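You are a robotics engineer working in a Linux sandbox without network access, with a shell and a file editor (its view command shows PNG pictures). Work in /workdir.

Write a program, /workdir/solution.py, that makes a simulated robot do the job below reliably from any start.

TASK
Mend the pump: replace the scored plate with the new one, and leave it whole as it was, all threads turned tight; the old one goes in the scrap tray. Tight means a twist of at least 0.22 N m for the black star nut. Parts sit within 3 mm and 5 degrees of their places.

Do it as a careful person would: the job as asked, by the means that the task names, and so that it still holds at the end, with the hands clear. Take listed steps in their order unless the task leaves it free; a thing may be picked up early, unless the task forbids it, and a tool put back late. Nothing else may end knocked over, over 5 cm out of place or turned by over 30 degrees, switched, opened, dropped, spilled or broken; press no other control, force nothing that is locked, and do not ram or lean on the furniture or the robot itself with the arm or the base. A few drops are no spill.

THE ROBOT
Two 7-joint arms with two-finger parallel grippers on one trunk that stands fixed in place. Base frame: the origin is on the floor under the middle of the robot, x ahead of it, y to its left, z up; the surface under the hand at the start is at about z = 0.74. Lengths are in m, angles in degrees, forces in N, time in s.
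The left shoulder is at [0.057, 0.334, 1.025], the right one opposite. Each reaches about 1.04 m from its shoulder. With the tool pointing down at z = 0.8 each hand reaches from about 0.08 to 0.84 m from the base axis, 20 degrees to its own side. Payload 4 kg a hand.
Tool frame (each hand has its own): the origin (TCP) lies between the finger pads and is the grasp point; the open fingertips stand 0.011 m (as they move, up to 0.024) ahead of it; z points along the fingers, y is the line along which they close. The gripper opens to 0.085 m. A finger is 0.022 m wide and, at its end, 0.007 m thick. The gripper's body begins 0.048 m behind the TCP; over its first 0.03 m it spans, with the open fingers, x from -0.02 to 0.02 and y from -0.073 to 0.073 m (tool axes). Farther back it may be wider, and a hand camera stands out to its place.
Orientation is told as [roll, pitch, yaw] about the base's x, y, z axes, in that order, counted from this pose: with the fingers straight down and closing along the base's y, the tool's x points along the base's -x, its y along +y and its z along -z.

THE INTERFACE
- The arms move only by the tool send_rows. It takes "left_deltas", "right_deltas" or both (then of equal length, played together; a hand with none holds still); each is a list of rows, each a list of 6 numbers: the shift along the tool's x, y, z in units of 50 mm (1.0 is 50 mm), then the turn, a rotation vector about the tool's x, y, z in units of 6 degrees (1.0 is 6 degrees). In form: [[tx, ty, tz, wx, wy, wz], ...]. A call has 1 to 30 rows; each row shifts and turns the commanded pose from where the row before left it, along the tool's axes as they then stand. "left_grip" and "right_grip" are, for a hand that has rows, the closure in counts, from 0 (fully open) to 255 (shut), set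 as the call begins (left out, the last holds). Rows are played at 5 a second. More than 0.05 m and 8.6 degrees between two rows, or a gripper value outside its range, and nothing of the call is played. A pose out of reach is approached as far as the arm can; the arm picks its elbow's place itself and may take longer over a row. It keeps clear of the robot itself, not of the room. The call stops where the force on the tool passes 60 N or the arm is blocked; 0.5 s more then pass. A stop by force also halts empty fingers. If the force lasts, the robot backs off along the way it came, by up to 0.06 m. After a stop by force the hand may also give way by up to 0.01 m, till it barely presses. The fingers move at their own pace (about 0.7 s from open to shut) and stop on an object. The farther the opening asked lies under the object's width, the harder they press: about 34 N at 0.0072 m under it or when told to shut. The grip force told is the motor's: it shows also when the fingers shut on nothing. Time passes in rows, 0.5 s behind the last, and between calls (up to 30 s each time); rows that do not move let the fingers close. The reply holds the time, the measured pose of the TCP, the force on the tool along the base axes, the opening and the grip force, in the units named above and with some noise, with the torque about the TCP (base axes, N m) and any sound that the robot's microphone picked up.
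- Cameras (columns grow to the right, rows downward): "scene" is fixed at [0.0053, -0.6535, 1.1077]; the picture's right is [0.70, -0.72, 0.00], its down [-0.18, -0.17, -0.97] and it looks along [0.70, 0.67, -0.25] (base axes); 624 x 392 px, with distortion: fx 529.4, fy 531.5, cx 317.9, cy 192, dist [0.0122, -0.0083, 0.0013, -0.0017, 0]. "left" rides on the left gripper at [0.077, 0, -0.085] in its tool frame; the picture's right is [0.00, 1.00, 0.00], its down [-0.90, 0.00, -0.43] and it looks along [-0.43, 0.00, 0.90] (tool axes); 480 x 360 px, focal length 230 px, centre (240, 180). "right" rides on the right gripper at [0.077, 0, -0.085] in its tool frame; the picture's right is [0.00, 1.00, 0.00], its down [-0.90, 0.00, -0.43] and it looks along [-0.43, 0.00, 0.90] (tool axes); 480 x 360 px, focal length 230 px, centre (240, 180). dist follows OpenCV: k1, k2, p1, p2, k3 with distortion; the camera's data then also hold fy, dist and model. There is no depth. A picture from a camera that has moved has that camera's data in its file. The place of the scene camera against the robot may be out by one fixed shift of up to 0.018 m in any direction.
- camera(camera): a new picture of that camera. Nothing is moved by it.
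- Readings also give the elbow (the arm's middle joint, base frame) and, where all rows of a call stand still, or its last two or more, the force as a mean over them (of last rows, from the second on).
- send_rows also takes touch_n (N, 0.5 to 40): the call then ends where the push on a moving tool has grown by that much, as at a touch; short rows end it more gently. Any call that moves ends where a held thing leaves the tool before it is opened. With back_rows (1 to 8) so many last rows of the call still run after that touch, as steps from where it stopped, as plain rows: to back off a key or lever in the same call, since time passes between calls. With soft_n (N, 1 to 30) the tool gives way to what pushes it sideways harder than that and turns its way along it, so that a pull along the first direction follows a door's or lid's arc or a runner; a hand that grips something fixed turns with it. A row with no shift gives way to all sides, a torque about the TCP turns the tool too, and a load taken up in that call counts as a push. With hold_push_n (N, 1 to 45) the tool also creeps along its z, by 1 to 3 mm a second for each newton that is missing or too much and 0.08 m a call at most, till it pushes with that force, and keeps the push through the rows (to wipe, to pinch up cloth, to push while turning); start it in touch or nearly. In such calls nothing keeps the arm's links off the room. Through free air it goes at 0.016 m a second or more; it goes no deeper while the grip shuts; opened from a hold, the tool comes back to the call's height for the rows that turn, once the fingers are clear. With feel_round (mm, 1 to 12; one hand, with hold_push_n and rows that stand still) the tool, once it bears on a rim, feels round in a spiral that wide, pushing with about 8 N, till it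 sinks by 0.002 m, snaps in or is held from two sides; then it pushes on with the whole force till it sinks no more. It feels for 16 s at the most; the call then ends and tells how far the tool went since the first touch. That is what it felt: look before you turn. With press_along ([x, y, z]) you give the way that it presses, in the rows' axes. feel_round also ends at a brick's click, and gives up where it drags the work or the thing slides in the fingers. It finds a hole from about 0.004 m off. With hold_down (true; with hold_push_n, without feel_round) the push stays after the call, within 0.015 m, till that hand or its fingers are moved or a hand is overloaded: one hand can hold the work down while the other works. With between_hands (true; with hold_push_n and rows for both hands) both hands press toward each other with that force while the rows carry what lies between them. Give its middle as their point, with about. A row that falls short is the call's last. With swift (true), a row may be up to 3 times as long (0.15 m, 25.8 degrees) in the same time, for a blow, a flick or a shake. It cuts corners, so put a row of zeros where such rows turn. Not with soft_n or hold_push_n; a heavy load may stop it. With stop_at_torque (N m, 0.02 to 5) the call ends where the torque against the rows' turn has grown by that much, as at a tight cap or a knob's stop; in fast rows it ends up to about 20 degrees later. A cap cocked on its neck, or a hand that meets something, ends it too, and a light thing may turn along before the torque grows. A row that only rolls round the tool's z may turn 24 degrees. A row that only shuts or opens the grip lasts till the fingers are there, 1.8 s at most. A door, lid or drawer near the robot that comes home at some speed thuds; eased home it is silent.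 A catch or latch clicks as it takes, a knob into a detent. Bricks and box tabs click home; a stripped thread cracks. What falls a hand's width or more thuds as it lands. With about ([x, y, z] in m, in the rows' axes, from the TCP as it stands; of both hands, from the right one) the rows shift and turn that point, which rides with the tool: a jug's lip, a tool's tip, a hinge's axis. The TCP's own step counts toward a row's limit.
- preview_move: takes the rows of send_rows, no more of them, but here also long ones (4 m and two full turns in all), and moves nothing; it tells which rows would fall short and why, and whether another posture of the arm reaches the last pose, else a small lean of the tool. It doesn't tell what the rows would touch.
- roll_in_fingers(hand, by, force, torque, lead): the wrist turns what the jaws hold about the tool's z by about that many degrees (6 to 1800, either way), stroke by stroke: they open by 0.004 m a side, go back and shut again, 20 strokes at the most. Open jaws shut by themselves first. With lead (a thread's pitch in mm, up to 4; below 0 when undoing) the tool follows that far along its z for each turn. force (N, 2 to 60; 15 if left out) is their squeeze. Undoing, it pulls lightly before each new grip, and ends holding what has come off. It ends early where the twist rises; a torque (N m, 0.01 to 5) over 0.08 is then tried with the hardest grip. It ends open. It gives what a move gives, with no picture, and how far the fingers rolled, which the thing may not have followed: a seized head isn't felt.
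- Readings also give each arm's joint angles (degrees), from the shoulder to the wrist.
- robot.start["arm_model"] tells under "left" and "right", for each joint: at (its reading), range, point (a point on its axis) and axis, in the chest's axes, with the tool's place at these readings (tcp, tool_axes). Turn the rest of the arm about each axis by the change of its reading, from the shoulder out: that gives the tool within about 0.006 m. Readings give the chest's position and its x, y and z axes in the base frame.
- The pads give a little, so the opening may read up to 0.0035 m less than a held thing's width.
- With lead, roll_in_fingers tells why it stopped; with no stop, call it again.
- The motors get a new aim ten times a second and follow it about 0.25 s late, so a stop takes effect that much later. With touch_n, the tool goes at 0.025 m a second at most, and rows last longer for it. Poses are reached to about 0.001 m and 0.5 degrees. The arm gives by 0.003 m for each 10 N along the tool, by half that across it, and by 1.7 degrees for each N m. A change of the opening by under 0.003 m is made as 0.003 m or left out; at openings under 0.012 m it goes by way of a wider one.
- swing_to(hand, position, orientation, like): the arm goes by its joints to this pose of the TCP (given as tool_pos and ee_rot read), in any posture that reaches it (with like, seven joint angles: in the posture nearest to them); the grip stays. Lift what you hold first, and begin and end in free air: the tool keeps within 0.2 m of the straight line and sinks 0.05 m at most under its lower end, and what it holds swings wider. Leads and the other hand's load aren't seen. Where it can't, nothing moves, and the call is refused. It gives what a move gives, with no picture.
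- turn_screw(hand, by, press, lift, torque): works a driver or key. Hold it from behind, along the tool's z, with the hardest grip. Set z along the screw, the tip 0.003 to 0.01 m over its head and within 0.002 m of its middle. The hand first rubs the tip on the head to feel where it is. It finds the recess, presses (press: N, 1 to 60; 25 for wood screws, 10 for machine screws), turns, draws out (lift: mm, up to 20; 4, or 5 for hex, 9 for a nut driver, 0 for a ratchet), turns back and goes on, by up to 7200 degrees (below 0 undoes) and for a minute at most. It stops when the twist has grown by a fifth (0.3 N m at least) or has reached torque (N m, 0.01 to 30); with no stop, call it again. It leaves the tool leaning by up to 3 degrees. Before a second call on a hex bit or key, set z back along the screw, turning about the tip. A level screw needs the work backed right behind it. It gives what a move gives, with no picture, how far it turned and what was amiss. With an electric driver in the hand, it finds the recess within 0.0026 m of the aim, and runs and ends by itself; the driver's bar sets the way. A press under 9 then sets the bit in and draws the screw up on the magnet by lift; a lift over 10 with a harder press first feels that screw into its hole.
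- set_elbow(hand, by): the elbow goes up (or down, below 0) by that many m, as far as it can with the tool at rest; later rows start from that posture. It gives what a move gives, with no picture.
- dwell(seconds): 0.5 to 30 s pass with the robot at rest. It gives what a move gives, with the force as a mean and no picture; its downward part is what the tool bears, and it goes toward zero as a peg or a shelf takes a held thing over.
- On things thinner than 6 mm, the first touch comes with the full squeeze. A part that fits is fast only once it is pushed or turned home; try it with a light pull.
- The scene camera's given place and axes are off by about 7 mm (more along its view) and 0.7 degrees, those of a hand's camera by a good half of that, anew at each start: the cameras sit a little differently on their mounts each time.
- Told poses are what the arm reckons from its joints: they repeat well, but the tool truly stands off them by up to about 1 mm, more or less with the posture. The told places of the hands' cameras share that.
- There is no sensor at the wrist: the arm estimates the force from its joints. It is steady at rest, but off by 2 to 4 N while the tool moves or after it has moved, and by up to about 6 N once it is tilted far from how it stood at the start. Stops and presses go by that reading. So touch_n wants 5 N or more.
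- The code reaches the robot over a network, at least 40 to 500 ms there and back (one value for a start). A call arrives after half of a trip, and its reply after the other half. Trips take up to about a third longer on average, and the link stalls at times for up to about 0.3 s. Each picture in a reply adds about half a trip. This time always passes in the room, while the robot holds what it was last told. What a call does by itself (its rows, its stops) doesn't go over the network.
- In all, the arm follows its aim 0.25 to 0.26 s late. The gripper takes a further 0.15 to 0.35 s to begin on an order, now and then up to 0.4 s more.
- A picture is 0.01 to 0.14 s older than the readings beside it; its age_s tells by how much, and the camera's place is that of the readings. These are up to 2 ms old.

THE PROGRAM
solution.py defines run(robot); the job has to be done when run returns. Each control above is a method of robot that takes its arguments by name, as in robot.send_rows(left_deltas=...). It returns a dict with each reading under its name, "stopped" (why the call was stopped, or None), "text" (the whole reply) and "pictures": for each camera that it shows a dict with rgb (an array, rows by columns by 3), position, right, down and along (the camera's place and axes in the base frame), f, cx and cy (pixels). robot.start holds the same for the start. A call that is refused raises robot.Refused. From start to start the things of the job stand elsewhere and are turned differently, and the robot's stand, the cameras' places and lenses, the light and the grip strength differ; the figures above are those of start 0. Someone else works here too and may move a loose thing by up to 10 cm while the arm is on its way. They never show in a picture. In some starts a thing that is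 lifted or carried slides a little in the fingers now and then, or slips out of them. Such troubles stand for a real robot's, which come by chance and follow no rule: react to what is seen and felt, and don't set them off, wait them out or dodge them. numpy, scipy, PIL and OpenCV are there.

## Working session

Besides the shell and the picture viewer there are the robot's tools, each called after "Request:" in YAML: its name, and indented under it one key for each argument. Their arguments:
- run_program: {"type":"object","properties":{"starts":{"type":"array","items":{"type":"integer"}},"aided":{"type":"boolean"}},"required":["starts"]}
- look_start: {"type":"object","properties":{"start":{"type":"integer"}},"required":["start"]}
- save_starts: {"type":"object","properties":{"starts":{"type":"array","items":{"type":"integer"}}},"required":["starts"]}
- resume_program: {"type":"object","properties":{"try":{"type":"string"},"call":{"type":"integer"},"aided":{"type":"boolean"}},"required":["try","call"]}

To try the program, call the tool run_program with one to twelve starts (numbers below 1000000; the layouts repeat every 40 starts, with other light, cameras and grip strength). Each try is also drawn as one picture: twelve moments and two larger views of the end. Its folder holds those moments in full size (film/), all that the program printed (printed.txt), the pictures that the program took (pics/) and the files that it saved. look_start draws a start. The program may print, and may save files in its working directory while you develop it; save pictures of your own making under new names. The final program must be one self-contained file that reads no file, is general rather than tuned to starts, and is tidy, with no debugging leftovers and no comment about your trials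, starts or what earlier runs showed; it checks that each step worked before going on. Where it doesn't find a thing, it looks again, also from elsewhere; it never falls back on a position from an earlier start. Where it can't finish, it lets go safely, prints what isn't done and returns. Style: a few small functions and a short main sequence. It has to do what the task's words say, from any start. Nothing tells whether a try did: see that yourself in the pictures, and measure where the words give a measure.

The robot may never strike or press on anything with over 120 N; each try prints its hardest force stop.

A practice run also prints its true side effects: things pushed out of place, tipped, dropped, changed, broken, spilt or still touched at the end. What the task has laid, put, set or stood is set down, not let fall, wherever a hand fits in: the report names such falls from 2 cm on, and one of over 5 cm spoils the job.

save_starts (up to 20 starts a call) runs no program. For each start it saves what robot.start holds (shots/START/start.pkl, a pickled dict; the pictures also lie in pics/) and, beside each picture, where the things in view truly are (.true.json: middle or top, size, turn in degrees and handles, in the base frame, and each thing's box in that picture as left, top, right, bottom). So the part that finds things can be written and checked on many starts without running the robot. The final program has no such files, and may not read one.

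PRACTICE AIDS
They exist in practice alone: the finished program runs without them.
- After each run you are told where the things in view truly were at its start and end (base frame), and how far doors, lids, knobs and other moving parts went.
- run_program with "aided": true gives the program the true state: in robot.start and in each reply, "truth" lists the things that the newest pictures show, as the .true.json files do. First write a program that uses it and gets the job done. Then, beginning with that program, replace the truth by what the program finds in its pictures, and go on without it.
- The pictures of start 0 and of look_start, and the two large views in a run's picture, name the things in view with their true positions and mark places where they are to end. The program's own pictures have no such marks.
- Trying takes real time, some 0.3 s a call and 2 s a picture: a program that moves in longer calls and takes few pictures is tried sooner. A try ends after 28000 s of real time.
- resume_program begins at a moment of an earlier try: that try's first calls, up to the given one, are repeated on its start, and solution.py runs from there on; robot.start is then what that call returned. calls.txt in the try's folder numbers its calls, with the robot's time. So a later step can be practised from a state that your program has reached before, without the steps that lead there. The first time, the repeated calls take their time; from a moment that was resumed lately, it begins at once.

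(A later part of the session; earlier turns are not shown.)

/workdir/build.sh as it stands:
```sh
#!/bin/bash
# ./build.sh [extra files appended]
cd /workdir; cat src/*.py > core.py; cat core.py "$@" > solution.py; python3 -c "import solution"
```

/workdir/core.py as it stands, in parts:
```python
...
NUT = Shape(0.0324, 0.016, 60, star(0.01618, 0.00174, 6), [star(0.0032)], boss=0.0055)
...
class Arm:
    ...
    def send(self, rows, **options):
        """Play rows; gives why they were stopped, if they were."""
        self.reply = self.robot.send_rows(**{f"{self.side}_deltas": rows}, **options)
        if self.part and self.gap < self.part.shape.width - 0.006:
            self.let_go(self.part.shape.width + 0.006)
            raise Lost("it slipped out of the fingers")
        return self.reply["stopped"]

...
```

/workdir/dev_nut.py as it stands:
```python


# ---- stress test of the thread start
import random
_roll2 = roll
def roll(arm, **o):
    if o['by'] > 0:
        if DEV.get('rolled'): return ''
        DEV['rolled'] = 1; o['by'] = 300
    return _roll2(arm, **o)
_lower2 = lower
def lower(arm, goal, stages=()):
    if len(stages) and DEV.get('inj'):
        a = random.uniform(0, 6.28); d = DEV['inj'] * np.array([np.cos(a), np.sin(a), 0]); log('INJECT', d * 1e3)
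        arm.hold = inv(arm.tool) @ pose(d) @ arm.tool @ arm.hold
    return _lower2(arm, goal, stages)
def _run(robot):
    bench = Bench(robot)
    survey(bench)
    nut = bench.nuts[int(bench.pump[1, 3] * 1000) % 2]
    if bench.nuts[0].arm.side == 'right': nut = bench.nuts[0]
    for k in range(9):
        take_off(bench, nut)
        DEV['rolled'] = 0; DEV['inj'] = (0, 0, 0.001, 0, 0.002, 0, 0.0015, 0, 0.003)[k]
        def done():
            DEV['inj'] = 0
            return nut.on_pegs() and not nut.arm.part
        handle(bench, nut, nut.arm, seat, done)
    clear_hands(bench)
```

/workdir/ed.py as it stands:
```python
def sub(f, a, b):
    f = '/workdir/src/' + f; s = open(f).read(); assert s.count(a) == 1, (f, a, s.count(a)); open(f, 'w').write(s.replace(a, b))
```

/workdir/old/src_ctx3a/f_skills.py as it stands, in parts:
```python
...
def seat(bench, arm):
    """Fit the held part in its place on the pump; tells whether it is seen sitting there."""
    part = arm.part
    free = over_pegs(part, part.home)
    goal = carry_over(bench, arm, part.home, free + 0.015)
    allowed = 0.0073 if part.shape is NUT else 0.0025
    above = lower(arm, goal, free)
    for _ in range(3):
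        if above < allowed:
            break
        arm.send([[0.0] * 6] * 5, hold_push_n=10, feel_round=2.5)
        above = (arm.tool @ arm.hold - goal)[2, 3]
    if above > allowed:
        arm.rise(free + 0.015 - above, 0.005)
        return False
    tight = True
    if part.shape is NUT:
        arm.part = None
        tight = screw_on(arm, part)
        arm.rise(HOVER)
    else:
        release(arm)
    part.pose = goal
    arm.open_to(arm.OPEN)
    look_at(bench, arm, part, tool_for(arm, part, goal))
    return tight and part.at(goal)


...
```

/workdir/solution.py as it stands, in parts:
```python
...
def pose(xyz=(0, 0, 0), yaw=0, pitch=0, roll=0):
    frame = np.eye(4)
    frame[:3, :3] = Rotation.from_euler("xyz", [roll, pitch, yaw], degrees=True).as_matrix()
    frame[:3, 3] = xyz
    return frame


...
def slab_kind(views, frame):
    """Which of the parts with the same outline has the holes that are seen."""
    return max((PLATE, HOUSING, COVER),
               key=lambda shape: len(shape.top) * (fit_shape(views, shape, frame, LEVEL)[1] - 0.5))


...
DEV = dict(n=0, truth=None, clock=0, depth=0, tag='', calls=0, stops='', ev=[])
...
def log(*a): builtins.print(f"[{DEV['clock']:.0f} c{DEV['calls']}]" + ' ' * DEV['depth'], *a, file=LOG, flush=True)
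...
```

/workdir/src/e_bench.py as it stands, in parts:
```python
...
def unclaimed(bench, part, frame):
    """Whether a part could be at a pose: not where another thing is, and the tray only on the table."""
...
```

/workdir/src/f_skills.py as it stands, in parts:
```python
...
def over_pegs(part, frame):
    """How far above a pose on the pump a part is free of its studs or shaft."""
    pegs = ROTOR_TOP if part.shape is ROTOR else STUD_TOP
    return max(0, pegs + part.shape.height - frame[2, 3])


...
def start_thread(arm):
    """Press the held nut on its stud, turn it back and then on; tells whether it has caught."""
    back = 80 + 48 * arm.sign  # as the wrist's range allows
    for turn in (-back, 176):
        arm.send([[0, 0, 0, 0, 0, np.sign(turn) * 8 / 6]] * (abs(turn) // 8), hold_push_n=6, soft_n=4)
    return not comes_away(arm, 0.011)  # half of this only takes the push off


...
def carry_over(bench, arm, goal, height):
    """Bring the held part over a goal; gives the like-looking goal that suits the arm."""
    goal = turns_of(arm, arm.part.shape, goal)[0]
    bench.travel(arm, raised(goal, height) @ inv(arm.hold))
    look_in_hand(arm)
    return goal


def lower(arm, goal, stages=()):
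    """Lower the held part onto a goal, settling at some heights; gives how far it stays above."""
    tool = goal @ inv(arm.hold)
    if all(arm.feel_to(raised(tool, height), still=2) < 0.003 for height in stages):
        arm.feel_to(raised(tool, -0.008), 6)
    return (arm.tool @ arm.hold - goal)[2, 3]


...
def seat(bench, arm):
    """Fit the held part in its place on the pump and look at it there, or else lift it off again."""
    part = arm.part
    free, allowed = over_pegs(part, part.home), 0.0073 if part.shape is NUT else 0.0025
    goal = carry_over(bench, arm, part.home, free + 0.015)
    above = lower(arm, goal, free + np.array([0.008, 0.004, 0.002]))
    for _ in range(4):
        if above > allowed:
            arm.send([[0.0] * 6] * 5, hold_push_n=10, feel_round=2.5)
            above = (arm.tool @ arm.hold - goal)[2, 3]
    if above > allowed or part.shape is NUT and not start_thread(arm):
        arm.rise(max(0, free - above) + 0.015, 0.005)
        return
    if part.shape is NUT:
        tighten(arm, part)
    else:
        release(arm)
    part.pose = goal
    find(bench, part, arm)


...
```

```bash
cd /workdir && python3 - <<'E'
from ed import sub
sub('f_skills.py', '''    free, allowed = over_pegs(part, part.home), 0.0073 if part.shape is NUT else 0.0025
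    goal = carry_over(bench, arm, part.home, free + 0.015)
    above = lower(arm, goal, free + np.array([0.008, 0.004, 0.002]))
    for _ in range(4):
        if above > allowed:
            arm.send([[0.0] * 6] * 5, hold_push_n=10, feel_round=2.5)
            above = (arm.tool @ arm.hold - goal)[2, 3]
    if above > allowed or part.shape is NUT and not start_thread(arm):
''', '''    free = over_pegs(part, part.home)
    allowed, tries = (0.0073, 1) if part.shape is NUT else (0.0025, 4)
    goal = carry_over(bench, arm, part.home, free + 0.015)
    above = lower(arm, goal, free + np.array([0.008, 0.004, 0.002]))
    for _ in range(tries):
        if above > allowed:
            arm.send([[0.0] * 6] * 5, hold_push_n=10, feel_round=2.5)
            above = (arm.tool @ arm.hold - goal)[2, 3]
    if not (start_thread(arm) if part.shape is NUT else above <= allowed):
''')
E
./build.sh dev.py dev_nut.py
```

```text
(no output)
```

Request:
run_program:
  starts: [3026,7,20,33,5,14]
  aided: true

```text
start 3026: the program ran to its end; ended at 1926 s after 649 calls; force stops 0; side effects: none; picture: runs/049_start3026/film.png
truly, at the start (base frame, m): new plate middle [0.533, 0.199, 0.745], turned 49.0 degrees; blue rotor middle [0.64, 0.037, 0.834], turned -90.0 degrees; blue rotor middle [0.64, 0.003, 0.834], turned -45.0 degrees; steel rotor housing middle [0.64, 0.02, 0.834], turned -90.0 degrees; clear pump cover middle [0.64, 0.02, 0.849], turned -90.0 degrees; black star nut middle [0.64, 0.07, 0.863], turned -90.0 degrees; black star nut middle [0.64, -0.03, 0.863], turned -90.0 degrees; scored plate middle [0.64, 0.02, 0.82], turned -90.0 degrees; pump scrap top [0.756, -0.242, 0.744], turned -130.0 degrees; batter pump leaflet middle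 [0.797, 0.122, 0.873], turned -88.0 degrees
truly, at the end (base frame, m): new plate middle [0.533, 0.199, 0.745], turned 49.0 degrees; blue rotor middle [0.64, 0.037, 0.834], turned -90.0 degrees; blue rotor middle [0.64, 0.003, 0.834], turned -45.0 degrees; steel rotor housing middle [0.64, 0.02, 0.834], turned -90.0 degrees; clear pump cover middle [0.64, 0.02, 0.849], turned -90.0 degrees; black star nut middle [0.64, 0.07, 0.863], turned -90.0 degrees; black star nut middle [0.64, -0.03, 0.868], turned 97.0 degrees; scored plate middle [0.64, 0.02, 0.82], turned -90.0 degrees; pump scrap top [0.756, -0.242, 0.744], turned -130.0 degrees; scrap tray middle [0.756, -0.242, 0.755], turned -130.0 degrees

start 7: the program ran to its end; ended at 2203 s after 723 calls; force stops 0; side effects: none; picture: runs/049_start7/film.png
truly, at the start (base frame, m): new plate middle [0.523, 0.094, 0.745], turned -127.0 degrees; blue rotor middle [0.64, -0.013, 0.834], turned -90.0 degrees; blue rotor middle [0.64, -0.047, 0.834], turned -45.0 degrees; steel rotor housing middle [0.64, -0.03, 0.834], turned -90.0 degrees; clear pump cover middle [0.64, -0.03, 0.849], turned -90.0 degrees; black star nut middle [0.64, 0.02, 0.863], turned -90.0 degrees; black star nut middle [0.64, -0.08, 0.863], turned -90.0 degrees; scored plate middle [0.64, -0.03, 0.82], turned -90.0 degrees; pump scrap top [0.662, -0.328, 0.744], turned -126.0 degrees; scrap tray middle [0.662, -0.328, 0.755], turned -126.0 degrees
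truly, at the end (base frame, m): new plate middle [0.523, 0.094, 0.745], turned -127.0 degrees; steel rotor housing middle [0.64, -0.03, 0.834], turned -90.0 degrees; black star nut middle [0.64, -0.08, 0.868], turned 37.0 degrees; scored plate middle [0.64, -0.03, 0.82], turned -90.0 degrees; pump scrap top [0.662, -0.328, 0.744], turned -126.0 degrees; scrap tray middle [0.662, -0.328, 0.755], turned -126.0 degrees
Looking for the star nut again: it slipped out of the fingers.
Looking for the star nut again: it slipped out of the fingers.

start 20: the program ran to its end; ended at 1802 s after 625 calls; force stops 0; side effects: none; picture: runs/049_start20/film.png
truly, at the start (base frame, m): new plate middle [0.665, 0.293, 0.745], turned 154.0 degrees; blue rotor middle [0.69, 0.087, 0.834], turned -90.0 degrees; blue rotor middle [0.69, 0.053, 0.834], turned -45.0 degrees; steel rotor housing middle [0.69, 0.07, 0.834], turned -90.0 degrees; clear pump cover middle [0.69, 0.07, 0.849], turned -90.0 degrees; black star nut middle [0.69, 0.12, 0.863], turned -90.0 degrees; black star nut middle [0.69, 0.02, 0.863], turned -90.0 degrees; scored plate middle [0.69, 0.07, 0.82], turned -90.0 degrees; pump scrap top [0.634, -0.224, 0.744], turned -96.0 degrees; scrap tray middle [0.634, -0.224, 0.755], turned -96.0 degrees
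truly, at the end (base frame, m): new plate middle [0.665, 0.293, 0.745], turned 154.0 degrees; blue rotor middle [0.69, 0.087, 0.834], turned -90.0 degrees; blue rotor middle [0.69, 0.053, 0.834], turned -45.0 degrees; steel rotor housing middle [0.69, 0.07, 0.834], turned -90.0 degrees; clear pump cover middle [0.69, 0.07, 0.849], turned -90.0 degrees; black star nut middle [0.69, 0.12, 0.868], turned 97.0 degrees; black star nut middle [0.69, 0.02, 0.863], turned -90.0 degrees; scored plate middle [0.69, 0.07, 0.82], turned -90.0 degrees; pump scrap top [0.634, -0.224, 0.744], turned -96.0 degrees; scrap tray middle [0.634, -0.224, 0.755], turned -96.0 degrees

start 33: the program ran to its end; ended at 1913 s after 649 calls; force stops 0; side effects: none; picture: runs/049_start33/film.png
truly, at the start (base frame, m): new plate middle [0.55, 0.15, 0.745], turned -19.0 degrees; blue rotor middle [0.64, 0.037, 0.834], turned -90.0 degrees; blue rotor middle [0.64, 0.003, 0.834], turned -45.0 degrees; steel rotor housing middle [0.64, 0.02, 0.834], turned -90.0 degrees; clear pump cover middle [0.64, 0.02, 0.849], turned -90.0 degrees; black star nut middle [0.64, 0.07, 0.863], turned -90.0 degrees; black star nut middle [0.64, -0.03, 0.863], turned -90.0 degrees; scored plate middle [0.64, 0.02, 0.82], turned -90.0 degrees; pump scrap top [0.681, -0.223, 0.744], turned -126.0 degrees; scrap tray middle [0.681, -0.223, 0.755], turned -126.0 degrees
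truly, at the end (base frame, m): new plate middle [0.55, 0.15, 0.745], turned -19.0 degrees; blue rotor middle [0.64, 0.037, 0.834], turned -90.0 degrees; blue rotor middle [0.64, 0.003, 0.834], turned -45.0 degrees; steel rotor housing middle [0.64, 0.02, 0.834], turned -90.0 degrees; clear pump cover middle [0.64, 0.02, 0.849], turned -90.0 degrees; black star nut middle [0.64, 0.07, 0.863], turned -90.0 degrees; black star nut middle [0.64, -0.03, 0.868], turned 97.0 degrees; scored plate middle [0.64, 0.02, 0.82], turned -90.0 degrees; pump scrap top [0.681, -0.223, 0.744], turned -126.0 degrees; scrap tray middle [0.681, -0.223, 0.755], turned -126.0 degrees

start 5: the program ran to its end; ended at 2024 s after 643 calls; force stops 0; side effects: none; picture: runs/049_start5/film.png
truly, at the start (base frame, m): new plate middle [0.553, 0.224, 0.745], turned -54.0 degrees; blue rotor middle [0.69, 0.087, 0.834], turned -90.0 degrees; blue rotor middle [0.69, 0.053, 0.834], turned -45.0 degrees; steel rotor housing middle [0.69, 0.07, 0.834], turned -90.0 degrees; clear pump cover middle [0.69, 0.07, 0.849], turned -90.0 degrees; black star nut middle [0.69, 0.12, 0.863], turned -90.0 degrees; black star nut middle [0.69, 0.02, 0.863], turned -90.0 degrees; scored plate middle [0.69, 0.07, 0.82], turned -90.0 degrees; pump scrap top [0.688, -0.222, 0.744], turned -101.0 degrees; scrap tray middle [0.688, -0.222, 0.755], turned -101.0 degrees
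truly, at the end (base frame, m): new plate middle [0.553, 0.224, 0.745], turned -54.0 degrees; blue rotor middle [0.69, 0.087, 0.834], turned -90.0 degrees; blue rotor middle [0.69, 0.053, 0.834], turned -45.0 degrees; steel rotor housing middle [0.69, 0.07, 0.834], turned -90.0 degrees; clear pump cover middle [0.69, 0.07, 0.849], turned -90.0 degrees; black star nut middle [0.69, 0.12, 0.863], turned -90.0 degrees; black star nut middle [0.69, 0.02, 0.868], turned -144.0 degrees; scored plate middle [0.69, 0.07, 0.82], turned -90.0 degrees; pump scrap top [0.688, -0.222, 0.744], turned -101.0 degrees; scrap tray middle [0.688, -0.222, 0.755], turned -101.0 degrees

start 14: the program ran to its end; ended at 2111 s after 645 calls; force stops 0; side effects: none; picture: runs/049_start14/film.png
truly, at the start (base frame, m): new plate middle [0.722, 0.091, 0.745], turned -13.0 degrees; blue rotor middle [0.69, -0.013, 0.834], turned -90.0 degrees; blue rotor middle [0.69, -0.047, 0.834], turned -45.0 degrees; steel rotor housing middle [0.69, -0.03, 0.834], turned -90.0 degrees; clear pump cover middle [0.69, -0.03, 0.849], turned -90.0 degrees; black star nut middle [0.69, 0.02, 0.863], turned -90.0 degrees; black star nut middle [0.69, -0.08, 0.863], turned -90.0 degrees; scored plate middle [0.69, -0.03, 0.82], turned -90.0 degrees; pump scrap top [0.724, -0.312, 0.744], turned -68.0 degrees; scrap tray middle [0.724, -0.312, 0.755], turned -68.0 degrees
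truly, at the end (base frame, m): new plate middle [0.722, 0.091, 0.745], turned -13.0 degrees; blue rotor middle [0.69, -0.013, 0.834], turned -90.0 degrees; blue rotor middle [0.69, -0.047, 0.834], turned -45.0 degrees; steel rotor housing middle [0.69, -0.03, 0.834], turned -90.0 degrees; clear pump cover middle [0.69, -0.03, 0.849], turned -90.0 degrees; black star nut middle [0.69, 0.02, 0.863], turned -90.0 degrees; black star nut middle [0.69, -0.08, 0.868], turned -143.0 degrees; scored plate middle [0.69, -0.03, 0.82], turned -90.0 degrees; pump scrap top [0.724, -0.312, 0.744], turned -68.0 degrees; scrap tray middle [0.724, -0.312, 0.755], turned -68.0 degrees
```

```bash
cd /workdir && for s in 3026 7 20 33 5 14; do echo == $s; grep -a "> lower\|feel_round\|CAUGHT\|!!" runs/049_start$s/log.txt | grep -av "above -\|above [01]\.[0-9] " | sed -e 's/.*lower above \([0-9.]*\).*/\nabove \1/; s/.*it sank.*/SANK/; s/.*went since the first touch.: \(.*\)}/\1/; s/.*CAUGHT \([A-Za-z]*\) \(z[0-9.]*\).*/\1 \2/' | tr '\n' ' ' | sed 's/ above/\n above/g' | paste -sd'|' | cut -c1-700; done
```

```text
== 3026
| above 7.0 True z878.3 | above 7.1 True z878.3 | above 9.9 SANK True z878.8 | above 7.2 True z878.4 | above 9.5 SANK True z878.5 | above 7.1 True z878.1 | above 9.5 SANK True z878.2 | above 7.2 True z878.3 | above 9.7 SANK True z878.5 
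== 7
| above 2.9 [385 c95]  !! travel Lost('it slipped out of the fingers') | above 11.1 SANK True z880.8 | above 9.0 [0.0005, -0.0004, -0.0009] True z884.1 | above 9.1 [0.0, 0.0001, -0.0016] True z884.2 | above 11.3 SANK True z884.6 | above 11.5 [0.0017, 0.0002, -0.0034] True z884.6 | above 11.4 [0.0009, -0.0011, -0.0037] True z885.3 | above 11.4 SANK True z884.7 | above 11.5 SANK True z885.1 [2075 c668]  !! lower Lost('it slipped out of the fingers') | above 11.7 SANK True z885.7 
== 20
| above 2.2 | above 5.9 True z881.8 | above 5.7 True z881.5 | above 5.4 True z881.0 | above 3.1 | above 5.7 True z880.8 | above 8.0 SANK True z880.9 | above 5.6 True z880.8 | above 5.6 True z881.6 | above 5.6 True z880.9 | above 8.0 SANK True z879.6 
== 33
| above 6.8 True z879.0 | above 7.3 [0.0002, 0.0002, -0.002] True z878.3 | above 6.6 True z879.2 | above 7.0 True z878.6 | above 9.7 SANK True z878.6 | above 7.2 True z878.4 | above 9.1 SANK True z878.1 | above 7.2 True z879.4 | above 10.0 SANK True z878.6 
== 5
| above 6.3 True z881.4 | above 6.2 True z881.4 | above 6.3 True z881.6 | above 6.4 True z881.0 | above 8.8 SANK True z879.3 | above 6.2 True z885.2 | above 6.4 True z881.6 | above 6.3 True z880.9 | above 8.8 SANK True z880.4 
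== 14
| above 5.1 True z883.9 | above 5.2 True z883.8 | above 4.9 True z885.0 | above 4.8 True z883.2 | above 7.3 True z884.8 | above 5.3 True z883.7 | above 4.7 True z883.8 | above 5.0 True z884.2 | above 7.5 SANK True z883.6 
```

```bash
cd /workdir && ./build.sh && wc -l solution.py && python3 -m pyflakes solution.py 2>&1 | head; awk 'length > 120' solution.py | head; cat src/b_vision.py src/c_hand.py
```

```text
1225 solution.py
python3.13: No module named pyflakes
        spots = [front @ pose((x, y, 0), 90) for x in np.arange(-0.29, -0.06, 0.02) for y in np.arange(-0.4, 0.41, 0.02)]
        if sure > 1 and unclaimed(bench, part, frame) and not (loose_slab and slab_kind(views, frame) is not part.shape):


# ---------------------------------------------------------------- vision

# How freely a fit may shift a pose along, and turn it about, its own axes.
NUDGE = (0.001, 0.001, 1e-6, 1e-4, 1e-4, 1e-4)
FLAT = (0.003, 0.003, 1e-4, 0.01, 0.01, 10)
LEVEL = (0.003, 0.003, 0.002, 0.01, 0.01, 10)
FREE = (0.003, 0.003, 0.006, 10, 10, 10)
HELD = (0.003, 0.003, 0.004, 0.2, 3, 5)
GLARE = 0.3  # pixels by which bright faces may seem to grow


def greenness(colours):
    return 2 - (colours[..., 0] + colours[..., 2] + 4) / (abs(colours[..., 1]) + 2)


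class View:
    """A hand camera's picture, with the hand's pose and opening when it was taken."""

    def __init__(self, picture, tool, mount, gap):
        self.rgb = np.asarray(picture["rgb"], np.float32)
        self.focal, self.centre = picture["f"], np.array([picture["cx"], picture["cy"]])
        self.tool, self.eye, self.gap = tool, tool @ mount, gap
        smooth = cv2.blur(self.rgb, (1, 2))
        self.grain = max(2.0, np.median(norm(np.diff(smooth, axis=1), axis=2)))
        self.table_green = np.percentile(greenness(cv2.blur(self.rgb, (5, 5))), 75)

    def project(self, points):
        seen = apply(inv(self.eye), points)
        return seen[..., :2] / np.maximum(seen[..., 2:], 1e-3) * self.focal + self.centre

    def sample(self, pixels):
        pixels = pixels.astype(np.float32)
        return cv2.remap(self.rgb, pixels, None, cv2.INTER_CUBIC, borderMode=cv2.BORDER_REPLICATE)

    def colours(self, points):
        return self.sample(self.project(points)[None])[0]

    def is_table(self, colours):
        return greenness(colours) > self.table_green - 0.16

    def facing(self, height):
        """The level plane at a height, with its origin where the camera looks."""
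        return pose((*apply(self.eye, (0, -0.03, 0.3))[:2], height))

    def shows(self, points):
        """Which points lie in the picture and not behind the hand."""
        shown = (abs(self.project(points) - self.centre) < self.centre - 4).all(axis=-1)
        lens, local = apply(inv(self.tool), self.eye[:3, 3]), apply(inv(self.tool), points)
        for side in (0.0095, -0.0105):
            share = (lens[0] - side) / np.maximum(lens[0] - local[..., 0], 1e-6)
            _, y, z = np.moveaxis(lens + (local - lens) * share[..., None], -1, 0)
            hand = (z < -0.042) | (z < fingertip(self.gap) + 0.001) & (abs(y) > self.gap / 2 - 0.001)
            shown &= (share > 0.999) | ~hand
        return shown

    def nearest_edge(self, pixels, normals, reach):
        """How far along each normal the likeliest edge lies, how clear it is, and its step in brightness."""
        steps = np.arange(-reach - 1, reach + 1.1, 0.5)
        line = pixels[:, None] + steps[:, None] * normals[:, None]
        across = normals[:, None, ::-1] * [0.8, -0.8]
        left, middle, right = (self.sample(line + side * across) for side in (-1, 0, 1))
        profile = (left + middle + right) / 3
        rise = profile[:, 2:] - profile[:, :-2]
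        slope = norm(rise, axis=2)
        askew = abs((rise * (right - left)[:, 1:-1]).sum(axis=2)) / (1.6 * slope ** 2 + 1e-6)
        slope_ok = askew[:, 1:-1] < 0.5
        before, here, after, steps = slope[:, :-2], slope[:, 1:-1], slope[:, 2:], steps[2:-2]
        merit = slope_ok * (here >= np.maximum(before, after)) * np.sqrt(here) * np.exp(-0.5 * (steps / reach) ** 2)
        best = np.arange(len(pixels)), merit.argmax(axis=1)
        bend = np.minimum(before + after - 2 * here, -1e-6)
        offset = (steps + np.clip(0.25 * (before - after) / bend, -0.25, 0.25))[best]
        clear = np.clip(here[best] / (2 * self.grain) - 0.5, 0, 1)
        return offset, clear * (merit[best] > 0), np.tanh(rise[:, 1:-1].mean(axis=2)[best] / 60)


def edge_errors(view, edges, frame, reach):
    """Pixel errors of a model's edges, their weights, and their slopes by its pose and by glare."""
    points = edges[:, :3]
    pixels = view.project(apply(frame, points))
    flow = np.stack([view.project(apply(frame, points + step)) - pixels for step in 1e-5 * np.eye(3)], 2) / 1e-5
    along = np.einsum("nij,nj->ni", flow, edges[:, 3:])
    normals = along[:, ::-1] * [1, -1] / (norm(along, axis=1, keepdims=True) + 1e-9)
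    by_shift = np.einsum("ni,nij->nj", normals, flow)
    errors, clear, by_glare = view.nearest_edge(pixels, normals, reach)
    return errors, clear, np.c_[by_shift, np.cross(points, by_shift), by_glare]


def fit_edges(sights, frame, slack, reaches=(4, 3, 2, 1.5, 1.5)):
    """Move a model till its edges lie on those of the pictures.

    sights pairs each view with the model's edges; slack tells how freely the pose may
    shift and turn. Gives the pose and the share of the edges that were found.
    """
    stiffness = np.diag(1 / np.square([*slack[:3], *np.radians(slack[3:]), GLARE]))
    total = np.zeros(7)
    for reach in reaches:
        errors, clear, slopes = map(np.concatenate, zip(*(edge_errors(*s, frame, reach) for s in sights)))
        step = np.zeros(7)
        for _ in range(5):
            weights = clear / (1 + ((errors - slopes @ step) / (reach / 4)) ** 2)
            weighted = slopes.T * weights
            step = np.linalg.solve(weighted @ slopes + stiffness, weighted @ errors - stiffness @ total)
        frame = frame @ twist(step[:3], step[3:6])
        total[:6] += step[:6]
    return frame, np.mean(clear * (abs(errors - slopes @ step) < 0.7))


def fit_shape(views, shape, frame, slack):
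    """Fit a shape to views; the share found is that of the worst, and low if little shows."""
    sights, shown = [], []
    for view in views:
        edges = shape.edges((inv(frame) @ view.eye)[:3, 3])
        keep = view.shows(apply(frame, edges[:, :3]))
        if keep.mean() < 0.3:
            return frame, 0
        sights.append((view, edges[keep]))
        shown.append(min(1, keep.mean() / 0.6))
    frame, _ = fit_edges(sights, frame, slack)
    return frame, min(fit_edges([sight], frame, NUDGE, (2, 1.5))[1] * part for sight, part in zip(sights, shown))


def scan(view, shape, plane, extent, count=1):
    """The poses in a plane, within extent of its origin, where a shape's top matches best, with scores."""
    cell = max(0.001, extent / 200, shape.radius / 45)
    pad, half = int(shape.radius / cell) + 2, int(extent / cell)
    ticks = np.arange(-half - pad, half + pad + 1) * cell
    grid = apply(plane, np.dstack([*np.meshgrid(ticks, ticks), np.zeros((len(ticks),) * 2)]))
    flat = cv2.GaussianBlur(view.sample(view.project(grid)), (0, 0), 0.7)
    slant = ((np.gradient(flat, axis=1) + 1j * np.gradient(flat, axis=0)) ** 2).sum(axis=2)
    slant *= view.shows(grid) / (abs(slant) + view.grain ** 2)
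    slant = cv2.GaussianBlur(np.dstack([slant.real, slant.imag]).astype(np.float32), (0, 0), 0.8)
    turns = np.linspace(0, shape.period, int(np.radians(shape.period) * pad / 2.5), endpoint=False)
    points, normals = shape.top[:, :2] @ [1, 1j] / cell, shape.top[:, 3:5] @ [1j, -1]
    scores = []
    for spin in np.exp(1j * np.radians(turns)):
        at, doubled = np.round(points * spin) + pad * (1 + 1j), (normals * spin) ** 2
        stencil = np.zeros((2 * pad + 1, 2 * pad + 1, 2), np.float32)
        stencil[at.imag.astype(int), at.real.astype(int)] = np.c_[doubled.real, doubled.imag]
        scores.append(cv2.matchTemplate(slant, stencil, cv2.TM_CCORR))
    best, turn = np.max(scores, axis=0), turns[np.argmax(scores, axis=0)]
    found = []
    for _ in range(count):
        _, score, _, (column, row) = cv2.minMaxLoc(best)
        found.append((plane @ pose(((column - half) * cell, (row - half) * cell, 0), turn[row, column]), score))
        cv2.circle(best, (column, row), int(0.7 * pad), -1e9, -1)
    return found


def leaning_planes(middle, slope, eye, extent, rise):
    """Planes of one slope that fill a box round a point, and whose face an eye can see."""
    sine, cosine = np.sin(np.radians(slope)), np.cos(np.radians(slope))
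    span = extent * sine + rise * cosine
    for turn, shift in product(np.linspace(0, 360, 1 + int(18 * sine), endpoint=False), np.arange(-span, span, 0.011)):
        plane = pose(middle, turn, slope) @ pose((0, 0, shift))
        seen_from = (inv(plane) @ eye)[:3, 3]
        if seen_from[2] > 0.25 * norm(seen_from):
            yield plane


def on_table(view, shape, frame):
    """Whether most of a ring round a part has the table's green."""
    ring = apply(frame, shape.foot[:, :3] + (0.004 + shape.height) * np.cross(shape.rim[:, 3:], [0, 0, 1]))
    return np.mean(view.is_table(view.colours(ring)) & view.shows(ring)) > 0.5


def warmth(view, shape, frame):
    """The logarithm of red over blue on a part's top, just inside its rim."""
    inner = apply(frame, shape.rim[:, :3] + 0.003 * np.cross([0, 0, 1], shape.rim[:, 3:]))
    shown = view.shows(inner)
    red, _, blue = np.median(view.colours(inner[shown] if shown.any() else inner), axis=0)
    return np.log((abs(red) + 3) / (abs(blue) + 3))


def shows_boss(view, frame):
    """Whether the face of a nut that a view shows has the bright steel boss on it."""
    boss, rim = (np.median(view.colours(apply(frame, edge(star(radius))[:, :3] + [0, 0, height])))
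                 for radius, height in ((0.006, NUT.boss), (0.013, 0)))
    return boss > 1.5 * rim + 10


def slab_kind(views, frame):
    """Which of the parts with the same outline has the holes that are seen."""
    return max((PLATE, HOUSING, COVER),
               key=lambda shape: len(shape.top) * (fit_shape(views, shape, frame, LEVEL)[1] - 0.5))


# ---------------------------------------------------------------- the hand's own shape

MOUNT = pose((0.077, 0, -0.085), pitch=-25.39) @ pose(yaw=90)


def fingertip(gap):
    """How far the fingertips stand ahead of the tool's origin at an opening."""
    swing = 0.635 - (0.0853 - gap) / 0.1144
    return 0.0101 + 0.0572 * (np.sqrt(1 - swing ** 2) - 0.773)


def pad_edges(gap):
    """The edges of both finger pads that the hand's camera sees against the table."""
    near, far, thick, long = 0.0093, -0.0102, 0.0075, 0.0371
    lines = [((near, 0.002, 0), (near, 0.005, 0), 4), ((0.0055, 0, 0), (-0.0065, 0, 0), 6),
             ((far, 0, -0.005), (far, 0, 0.003 - long), 16), ((near, thick, -0.002), (near, thick, -0.008), 5),
             ((far, 0.0008, -long), (far, 0.0025, -long), 2)]
    edges = np.vstack([np.c_[np.linspace(a, b, n), np.tile(np.subtract(b, a), (n, 1))] for a, b, n in lines])
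    edges += [0, gap / 2 - 0.0001, fingertip(gap), 0, 0, 0]
    return np.vstack([edges, edges * [1, -1, 1, 1, -1, 1]])


def hand_points(gap):
    """Points on the outside of the hand, in the tool's frame: fingers, body and camera."""
    half, tip = gap / 2, fingertip(gap)
    profile = [(0.011, half, tip), (0.011, half + 0.0075, tip), (0.011, half + 0.008, tip - 0.012),
               (0.013, half + 0.018, tip - 0.028), (0.014, half + 0.031, tip - 0.056),
               (0.02, 0.058 + half / 3, -0.085), (0.04, 0.043, -0.095), (0.05, 0.05, -0.17)]
    side = np.vstack([np.linspace(a, b, 4) for a, b in zip(profile, profile[1:])])
    body = np.vstack([side * [x, y, 1] for x in (-1, -0.4, 0.4, 1) for y in (-1, 1)])
    palm = product((-0.02, 0, 0.02), np.linspace(-0.04, 0.04, 7), [-0.048])
    camera = product((0.05, 0.075, 0.1), (-0.025, 0, 0.025), (-0.07, -0.12))
    return np.vstack([body, list(palm), list(camera)])


def fit_mount(shots):
    """The camera's true pose on the hand, from pictures of the fingers at known openings."""
    sights = [(View(picture, pose(), MOUNT, gap), pad_edges(gap)) for picture, gap in shots]
    ticks = np.linspace(-0.012, 0.012, 9)
    fits = [fit_edges(sights, pose((0, y, z)), (0.01, 0.01, 0.01, 2, 2, 2), (6, 4, 3, 2, 1.5, 1.5))
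            for y, z in product(ticks, ticks)]
    fingers, share = max(fits, key=lambda fit: fit[1])
    return inv(fingers) @ MOUNT, share
```

```bash
cd /workdir && python3 - <<'E'
from ed import sub
sub('e_bench.py', '''        spots = [front @ pose((x, y, 0), 90) for x in np.arange(-0.29, -0.06, 0.02) for y in np.arange(-0.4, 0.41, 0.02)]
''', '''        spots = [front @ pose((x, y, 0), 90)
                 for x in np.arange(-0.29, -0.06, 0.02) for y in np.arange(-0.4, 0.41, 0.02)]
''')
sub('e_bench.py', '''        if sure > 1 and unclaimed(bench, part, frame) and not (loose_slab and slab_kind(views, frame) is not part.shape):
''', '''        if sure > 1 and unclaimed(bench, part, frame) and (not loose_slab or slab_kind(views, frame) is part.shape):
''')
E
./build.sh && awk 'length > 120' solution.py; cp solution.py old/solution_run050.py; grep -c "log(\|DEV\|pickle" solution.py
```

```text
1
```

Request:
run_program:
  starts: [4036,4037,4038,4039,4040,4041,4042,4043,4044,4045,4046,4047]

```text
start 4036: the program ran to its end; ended at 1726 s after 584 calls; force stops 0; side effects: none; picture: runs/050_start4036/film.png
truly, at the start (base frame, m): new plate middle [0.562, 0.235, 0.745], turned -12.0 degrees; blue rotor middle [0.64, 0.137, 0.834], turned -90.0 degrees; blue rotor middle [0.64, 0.103, 0.834], turned -45.0 degrees; steel rotor housing middle [0.64, 0.12, 0.834], turned -90.0 degrees; clear pump cover middle [0.64, 0.12, 0.849], turned -90.0 degrees; black star nut middle [0.64, 0.17, 0.863], turned -90.0 degrees; black star nut middle [0.64, 0.07, 0.863], turned -90.0 degrees; scored plate middle [0.64, 0.12, 0.82], turned -90.0 degrees; pump scrap top [0.69, -0.186, 0.744], turned -120.0 degrees; scrap tray middle [0.69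, -0.186, 0.755], turned -120.0 degrees; batter pump leaflet middle [0.832, 0.183, 0.873], turned -85.0 degrees
truly, at the end (base frame, m): new plate middle [0.64, 0.121, 0.82], turned 90.0 degrees; blue rotor middle [0.64, 0.137, 0.834], turned -90.0 degrees; blue rotor middle [0.64, 0.104, 0.834], turned -46.0 degrees; steel rotor housing middle [0.64, 0.12, 0.834], turned -90.0 degrees; clear pump cover middle [0.64, 0.12, 0.849], turned -90.0 degrees; black star nut middle [0.64, 0.17, 0.863], turned 58.0 degrees; black star nut middle [0.64, 0.07, 0.863], turned 50.0 degrees; scored plate middle [0.69, -0.189, 0.749], turned -120.0 degrees; pump scrap top [0.69, -0.186, 0.744], turned -120.0 degrees; scrap tray middle [0.69, -0.186, 0.755], turned -120.0 degrees
Looking for the rotor housing again: it slipped out of the fingers.
Looking for the rotor again: it slipped out of the fingers.
The pump is mended.

start 4037: the program ran to its end; ended at 1524 s after 520 calls; force stops 0; side effects: none; picture: runs/050_start4037/film.png
truly, at the start (base frame, m): new plate middle [0.686, 0.247, 0.745], turned 133.0 degrees; blue rotor middle [0.64, 0.037, 0.834], turned -90.0 degrees; blue rotor middle [0.64, 0.003, 0.834], turned -45.0 degrees; steel rotor housing middle [0.64, 0.02, 0.834], turned -90.0 degrees; clear pump cover middle [0.64, 0.02, 0.849], turned -90.0 degrees; black star nut middle [0.64, 0.07, 0.863], turned -90.0 degrees; black star nut middle [0.64, -0.03, 0.863], turned -90.0 degrees; scored plate middle [0.64, 0.02, 0.82], turned -90.0 degrees; pump scrap top [0.679, -0.266, 0.744], turned -97.0 degrees
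truly, at the end (base frame, m): new plate middle [0.64, 0.021, 0.82], turned 90.0 degrees; blue rotor middle [0.64, 0.038, 0.834], turned -90.0 degrees; blue rotor middle [0.64, 0.004, 0.834], turned -45.0 degrees; steel rotor housing middle [0.641, 0.021, 0.834], turned -90.0 degrees; clear pump cover middle [0.64, 0.021, 0.849], turned -90.0 degrees; black star nut middle [0.64, 0.07, 0.863], turned 45.0 degrees; black star nut middle [0.64, -0.03, 0.863], turned 39.0 degrees; scored plate middle [0.68, -0.265, 0.749], turned -97.0 degrees; pump scrap top [0.679, -0.266, 0.744], turned -97.0 degrees; scrap tray middle [0.679, -0.266, 0.755], turned -97.0 degrees
Looking for the rotor housing again: it slipped out of the fingers.
Looking for the star nut again: it is not where it was.
The pump is mended.

start 4038: the program ran to its end; ended at 1976 s after 697 calls; force stops 0; side effects: none; picture: runs/050_start4038/film.png
truly, at the start (base frame, m): new plate middle [0.528, 0.188, 0.745], turned -150.0 degrees; blue rotor middle [0.69, 0.087, 0.834], turned -90.0 degrees; blue rotor middle [0.69, 0.053, 0.834], turned -45.0 degrees; steel rotor housing middle [0.69, 0.07, 0.834], turned -90.0 degrees; clear pump cover middle [0.69, 0.07, 0.849], turned -90.0 degrees; black star nut middle [0.69, 0.12, 0.863], turned -90.0 degrees; black star nut middle [0.69, 0.02, 0.863], turned -90.0 degrees; scored plate middle [0.69, 0.07, 0.82], turned -90.0 degrees; pump scrap top [0.721, -0.214, 0.744], turned -103.0 degrees
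truly, at the end (base frame, m): new plate middle [0.69, 0.071, 0.82], turned 90.0 degrees; blue rotor middle [0.69, 0.087, 0.834], turned -90.0 degrees; blue rotor middle [0.69, 0.053, 0.834], turned -45.0 degrees; steel rotor housing middle [0.69, 0.07, 0.834], turned -90.0 degrees; clear pump cover middle [0.69, 0.07, 0.849], turned -90.0 degrees; black star nut middle [0.69, 0.12, 0.863], turned 41.0 degrees; black star nut middle [0.69, 0.02, 0.863], turned 56.0 degrees; scored plate middle [0.72, -0.215, 0.749], turned -104.0 degrees; pump scrap top [0.721, -0.214, 0.744], turned -103.0 degrees; scrap tray middle [0.721, -0.214, 0.755], turned -103.0 degrees
Looking for the clear cover again: it slipped out of the fingers.
Looking for the new plate again: it slipped out of the fingers.
Looking for the rotor housing again: it slipped out of the fingers.
Looking for the rotor housing again: it had to be moved for a grip.
The pump is mended.

start 4039: the program ran to its end; ended at 1680 s after 501 calls; force stops 0; side effects: none; picture: runs/050_start4039/film.png
truly, at the start (base frame, m): new plate middle [0.666, 0.227, 0.745], turned 146.0 degrees; blue rotor middle [0.64, 0.087, 0.834], turned -90.0 degrees; blue rotor middle [0.64, 0.053, 0.834], turned -45.0 degrees; steel rotor housing middle [0.64, 0.07, 0.834], turned -90.0 degrees; clear pump cover middle [0.64, 0.07, 0.849], turned -90.0 degrees; black star nut middle [0.64, 0.12, 0.863], turned -90.0 degrees; black star nut middle [0.64, 0.02, 0.863], turned -90.0 degrees; scored plate middle [0.64, 0.07, 0.82], turned -90.0 degrees; pump scrap top [0.615, -0.168, 0.744], turned -89.0 degrees; scrap tray middle [0.615, -0.168, 0.755], turned -89.0 degrees
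truly, at the end (base frame, m): new plate middle [0.64, 0.07, 0.82], turned 91.0 degrees; blue rotor middle [0.64, 0.087, 0.834], turned -90.0 degrees; blue rotor middle [0.64, 0.053, 0.834], turned -45.0 degrees; steel rotor housing middle [0.64, 0.07, 0.834], turned -90.0 degrees; clear pump cover middle [0.64, 0.07, 0.849], turned -90.0 degrees; black star nut middle [0.64, 0.12, 0.863], turned 45.0 degrees; black star nut middle [0.64, 0.02, 0.863], turned 32.0 degrees; scored plate middle [0.617, -0.17, 0.749], turned -88.0 degrees; scrap tray middle [0.615, -0.168, 0.755], turned -89.0 degrees
Looking for the clear cover again: it is not where it was.
The pump is mended.

start 4040: the program ran to its end; ended at 1524 s after 506 calls; force stops 0; side effects: none; picture: runs/050_start4040/film.png
truly, at the start (base frame, m): new plate middle [0.512, 0.179, 0.745], turned 77.0 degrees; blue rotor middle [0.69, 0.087, 0.834], turned -90.0 degrees; blue rotor middle [0.69, 0.053, 0.834], turned -45.0 degrees; steel rotor housing middle [0.69, 0.07, 0.834], turned -90.0 degrees; clear pump cover middle [0.69, 0.07, 0.849], turned -90.0 degrees; black star nut middle [0.69, 0.12, 0.863], turned -90.0 degrees; black star nut middle [0.69, 0.02, 0.863], turned -90.0 degrees; scored plate middle [0.69, 0.07, 0.82], turned -90.0 degrees; pump scrap top [0.692, -0.203, 0.744], turned -73.0 degrees; scrap tray middle [0.692, -0.203, 0.755], turned -73.0 degrees
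truly, at the end (base frame, m): new plate middle [0.69, 0.07, 0.82], turned 90.0 degrees; blue rotor middle [0.69, 0.087, 0.834], turned -89.0 degrees; blue rotor middle [0.69, 0.054, 0.834], turned -45.0 degrees; steel rotor housing middle [0.69, 0.07, 0.834], turned -90.0 degrees; clear pump cover middle [0.691, 0.07, 0.849], turned -90.0 degrees; black star nut middle [0.69, 0.12, 0.863], turned 53.0 degrees; black star nut middle [0.69, 0.02, 0.863], turned 42.0 degrees; scored plate middle [0.692, -0.206, 0.749], turned -73.0 degrees; scrap tray middle [0.692, -0.203, 0.755], turned -73.0 degrees
The pump is mended.

start 4041: the program ran to its end; ended at 1758 s after 595 calls; force stops 0; side effects: none; picture: runs/050_start4041/film.png
truly, at the start (base frame, m): new plate middle [0.451, 0.15, 0.745], turned -176.0 degrees; blue rotor middle [0.64, 0.037, 0.834], turned -90.0 degrees; blue rotor middle [0.64, 0.003, 0.834], turned -45.0 degrees; steel rotor housing middle [0.64, 0.02, 0.834], turned -90.0 degrees; clear pump cover middle [0.64, 0.02, 0.849], turned -90.0 degrees; black star nut middle [0.64, 0.07, 0.863], turned -90.0 degrees; black star nut middle [0.64, -0.03, 0.863], turned -90.0 degrees; scored plate middle [0.64, 0.02, 0.82], turned -90.0 degrees; pump scrap top [0.699, -0.233, 0.744], turned -50.0 degrees
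truly, at the end (base frame, m): new plate middle [0.641, 0.021, 0.82], turned -90.0 degrees; blue rotor middle [0.64, 0.037, 0.834], turned -90.0 degrees; blue rotor middle [0.641, 0.003, 0.834], turned -45.0 degrees; steel rotor housing middle [0.64, 0.02, 0.834], turned -91.0 degrees; clear pump cover middle [0.64, 0.021, 0.849], turned -90.0 degrees; black star nut middle [0.64, 0.07, 0.863], turned 31.0 degrees; black star nut middle [0.64, -0.03, 0.863], turned 168.0 degrees; scored plate middle [0.699, -0.232, 0.749], turned -50.0 degrees; pump scrap top [0.699, -0.233, 0.744], turned -50.0 degrees; scrap tray middle [0.699, -0.233, 0.755], turned -50.0 degrees
Looking for the scored plate again: it slipped out of the fingers.
The pump is mended.

start 4042: the program ran to its end; ended at 1571 s after 479 calls; force stops 0; side effects: none; picture: runs/050_start4042/film.png
truly, at the start (base frame, m): new plate middle [0.62, 0.239, 0.745], turned 157.0 degrees; blue rotor middle [0.64, 0.037, 0.834], turned -90.0 degrees; blue rotor middle [0.64, 0.003, 0.834], turned -45.0 degrees; steel rotor housing middle [0.64, 0.02, 0.834], turned -90.0 degrees; clear pump cover middle [0.64, 0.02, 0.849], turned -90.0 degrees; black star nut middle [0.64, 0.07, 0.863], turned -90.0 degrees; black star nut middle [0.64, -0.03, 0.863], turned -90.0 degrees; scored plate middle [0.64, 0.02, 0.82], turned -90.0 degrees; pump scrap top [0.588, -0.23, 0.744], turned -124.0 degrees; scrap tray middle [0.588, -0.23, 0.755], turned -124.0 degrees
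truly, at the end (base frame, m): new plate middle [0.641, 0.02, 0.82], turned 90.0 degrees; blue rotor middle [0.64, 0.037, 0.834], turned -90.0 degrees; blue rotor middle [0.64, 0.004, 0.834], turned -45.0 degrees; steel rotor housing middle [0.641, 0.021, 0.834], turned -90.0 degrees; clear pump cover middle [0.641, 0.021, 0.849], turned -90.0 degrees; black star nut middle [0.64, 0.07, 0.863], turned 58.0 degrees; black star nut middle [0.64, -0.03, 0.863], turned 46.0 degrees; scored plate middle [0.59, -0.231, 0.749], turned -124.0 degrees; pump scrap top [0.588, -0.23, 0.744], turned -124.0 degrees; scrap tray middle [0.588, -0.23, 0.755], turned -124.0 degrees
The pump is mended.

start 4043: the program ran to its end; ended at 1497 s after 500 calls; force stops 0; side effects: none; picture: runs/050_start4043/film.png
truly, at the start (base frame, m): new plate middle [0.679, 0.206, 0.745], turned -175.0 degrees; blue rotor middle [0.69, 0.087, 0.834], turned -90.0 degrees; blue rotor middle [0.69, 0.053, 0.834], turned -45.0 degrees; steel rotor housing middle [0.69, 0.07, 0.834], turned -90.0 degrees; clear pump cover middle [0.69, 0.07, 0.849], turned -90.0 degrees; black star nut middle [0.69, 0.12, 0.863], turned -90.0 degrees; black star nut middle [0.69, 0.02, 0.863], turned -90.0 degrees; scored plate middle [0.69, 0.07, 0.82], turned -90.0 degrees; pump scrap top [0.693, -0.204, 0.744], turned -59.0 degrees; scrap tray middle [0.693, -0.204, 0.755], turned -59.0 degrees
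truly, at the end (base frame, m): new plate middle [0.691, 0.07, 0.82], turned -90.0 degrees; blue rotor middle [0.69, 0.087, 0.834], turned -90.0 degrees; blue rotor middle [0.69, 0.053, 0.834], turned -45.0 degrees; steel rotor housing middle [0.691, 0.07, 0.834], turned -90.0 degrees; clear pump cover middle [0.69, 0.07, 0.849], turned -90.0 degrees; black star nut middle [0.69, 0.12, 0.863], turned 48.0 degrees; black star nut middle [0.69, 0.02, 0.863], turned 39.0 degrees; scored plate middle [0.694, -0.204, 0.749], turned -59.0 degrees; pump scrap top [0.693, -0.204, 0.744], turned -59.0 degrees; scrap tray middle [0.693, -0.204, 0.755], turned -59.0 degrees
The pump is mended.

start 4044: the program ran to its end; ended at 1588 s after 502 calls; force stops 0; side effects: none; picture: runs/050_start4044/film.png
truly, at the start (base frame, m): new plate middle [0.638, 0.167, 0.745], turned -67.0 degrees; blue rotor middle [0.69, -0.013, 0.834], turned -90.0 degrees; blue rotor middle [0.69, -0.047, 0.834], turned -45.0 degrees; steel rotor housing middle [0.69, -0.03, 0.834], turned -90.0 degrees; clear pump cover middle [0.69, -0.03, 0.849], turned -90.0 degrees; black star nut middle [0.69, 0.02, 0.863], turned -90.0 degrees; black star nut middle [0.69, -0.08, 0.863], turned -90.0 degrees; scored plate middle [0.69, -0.03, 0.82], turned -90.0 degrees; pump scrap top [0.634, -0.307, 0.744], turned -110.0 degrees; scrap tray middle [0.634, -0.307, 0.755], turned -110.0 degrees
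truly, at the end (base frame, m): new plate middle [0.691, -0.03, 0.82], turned -90.0 degrees; blue rotor middle [0.69, -0.013, 0.834], turned -90.0 degrees; blue rotor middle [0.69, -0.047, 0.834], turned -45.0 degrees; steel rotor housing middle [0.69, -0.03, 0.834], turned -90.0 degrees; clear pump cover middle [0.69, -0.03, 0.849], turned -90.0 degrees; black star nut middle [0.69, 0.02, 0.863], turned 50.0 degrees; black star nut middle [0.69, -0.08, 0.863], turned -134.0 degrees; scored plate middle [0.631, -0.308, 0.749], turned -111.0 degrees; pump scrap top [0.634, -0.307, 0.744], turned -110.0 degrees; scrap tray middle [0.634, -0.307, 0.755], turned -110.0 degrees
The pump is mended.

start 4045: the program ran to its end; ended at 1730 s after 615 calls; force stops 0; side effects: none; picture: runs/050_start4045/film.png
truly, at the start (base frame, m): new plate middle [0.553, 0.224, 0.745], turned -54.0 degrees; blue rotor middle [0.69, 0.087, 0.834], turned -90.0 degrees; blue rotor middle [0.69, 0.053, 0.834], turned -45.0 degrees; steel rotor housing middle [0.69, 0.07, 0.834], turned -90.0 degrees; clear pump cover middle [0.69, 0.07, 0.849], turned -90.0 degrees; black star nut middle [0.69, 0.12, 0.863], turned -90.0 degrees; black star nut middle [0.69, 0.02, 0.863], turned -90.0 degrees; scored plate middle [0.69, 0.07, 0.82], turned -90.0 degrees; pump scrap top [0.688, -0.222, 0.744], turned -101.0 degrees; scrap tray middle [0.688, -0.222, 0.755], turned -101.0 degrees
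truly, at the end (base frame, m): new plate middle [0.69, 0.071, 0.82], turned -90.0 degrees; blue rotor middle [0.69, 0.087, 0.834], turned -90.0 degrees; blue rotor middle [0.69, 0.053, 0.834], turned -45.0 degrees; steel rotor housing middle [0.69, 0.07, 0.834], turned -91.0 degrees; clear pump cover middle [0.69, 0.07, 0.849], turned -90.0 degrees; black star nut middle [0.69, 0.12, 0.863], turned 52.0 degrees; black star nut middle [0.69, 0.02, 0.863], turned 170.0 degrees; scored plate middle [0.686, -0.224, 0.749], turned -101.0 degrees; pump scrap top [0.688, -0.222, 0.744], turned -101.0 degrees; scrap tray middle [0.688, -0.222, 0.755], turned -101.0 degrees
Looking for the new plate again: it slipped out of the fingers.
Looking for the star nut again: it is not where it was.
Looking for the star nut again: it slipped out of the fingers.
The pump is mended.

start 4046: the program ran to its end; ended at 1732 s after 540 calls; force stops 0; side effects: none; picture: runs/050_start4046/film.png
truly, at the start (base frame, m): new plate middle [0.61, 0.259, 0.745], turned 4.0 degrees; blue rotor middle [0.64, 0.087, 0.834], turned -90.0 degrees; blue rotor middle [0.64, 0.053, 0.834], turned -45.0 degrees; steel rotor housing middle [0.64, 0.07, 0.834], turned -90.0 degrees; clear pump cover middle [0.64, 0.07, 0.849], turned -90.0 degrees; black star nut middle [0.64, 0.12, 0.863], turned -90.0 degrees; black star nut middle [0.64, 0.02, 0.863], turned -90.0 degrees; scored plate middle [0.64, 0.07, 0.82], turned -90.0 degrees; pump scrap top [0.624, -0.171, 0.744], turned -56.0 degrees; scrap tray middle [0.624, -0.171, 0.755], turned -56.0 degrees
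truly, at the end (base frame, m): new plate middle [0.64, 0.069, 0.82], turned 90.0 degrees; blue rotor middle [0.64, 0.087, 0.834], turned -90.0 degrees; blue rotor middle [0.64, 0.053, 0.834], turned -45.0 degrees; steel rotor housing middle [0.64, 0.07, 0.834], turned -90.0 degrees; clear pump cover middle [0.641, 0.07, 0.849], turned -90.0 degrees; black star nut middle [0.64, 0.12, 0.863], turned 38.0 degrees; black star nut middle [0.64, 0.02, 0.863], turned 46.0 degrees; scored plate middle [0.625, -0.173, 0.749], turned -56.0 degrees; scrap tray middle [0.624, -0.171, 0.755], turned -56.0 degrees
Looking for the clear cover again: it slipped out of the fingers.
Looking for the clear cover again: it slipped out of the fingers.
The pump is mended.

start 4047: the program ran to its end; ended at 1676 s after 500 calls; force stops 0; side effects: none; picture: runs/050_start4047/film.png
truly, at the start (base frame, m): new plate middle [0.523, 0.094, 0.745], turned -127.0 degrees; blue rotor middle [0.64, -0.013, 0.834], turned -90.0 degrees; blue rotor middle [0.64, -0.047, 0.834], turned -45.0 degrees; steel rotor housing middle [0.64, -0.03, 0.834], turned -90.0 degrees; clear pump cover middle [0.64, -0.03, 0.849], turned -90.0 degrees; black star nut middle [0.64, 0.02, 0.863], turned -90.0 degrees; black star nut middle [0.64, -0.08, 0.863], turned -90.0 degrees; scored plate middle [0.64, -0.03, 0.82], turned -90.0 degrees; pump scrap top [0.662, -0.328, 0.744], turned -126.0 degrees
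truly, at the end (base frame, m): new plate middle [0.64, -0.03, 0.82], turned -90.0 degrees; blue rotor middle [0.64, -0.013, 0.834], turned -90.0 degrees; blue rotor middle [0.64, -0.046, 0.834], turned -45.0 degrees; steel rotor housing middle [0.641, -0.03, 0.834], turned -90.0 degrees; clear pump cover middle [0.64, -0.029, 0.849], turned -90.0 degrees; black star nut middle [0.64, 0.02, 0.863], turned 46.0 degrees; black star nut middle [0.64, -0.08, 0.863], turned -133.0 degrees; scored plate middle [0.663, -0.329, 0.749], turned -126.0 degrees; pump scrap top [0.662, -0.328, 0.744], turned -126.0 degrees; scrap tray middle [0.662, -0.328, 0.755], turned -126.0 degrees
The pump is mended.
```

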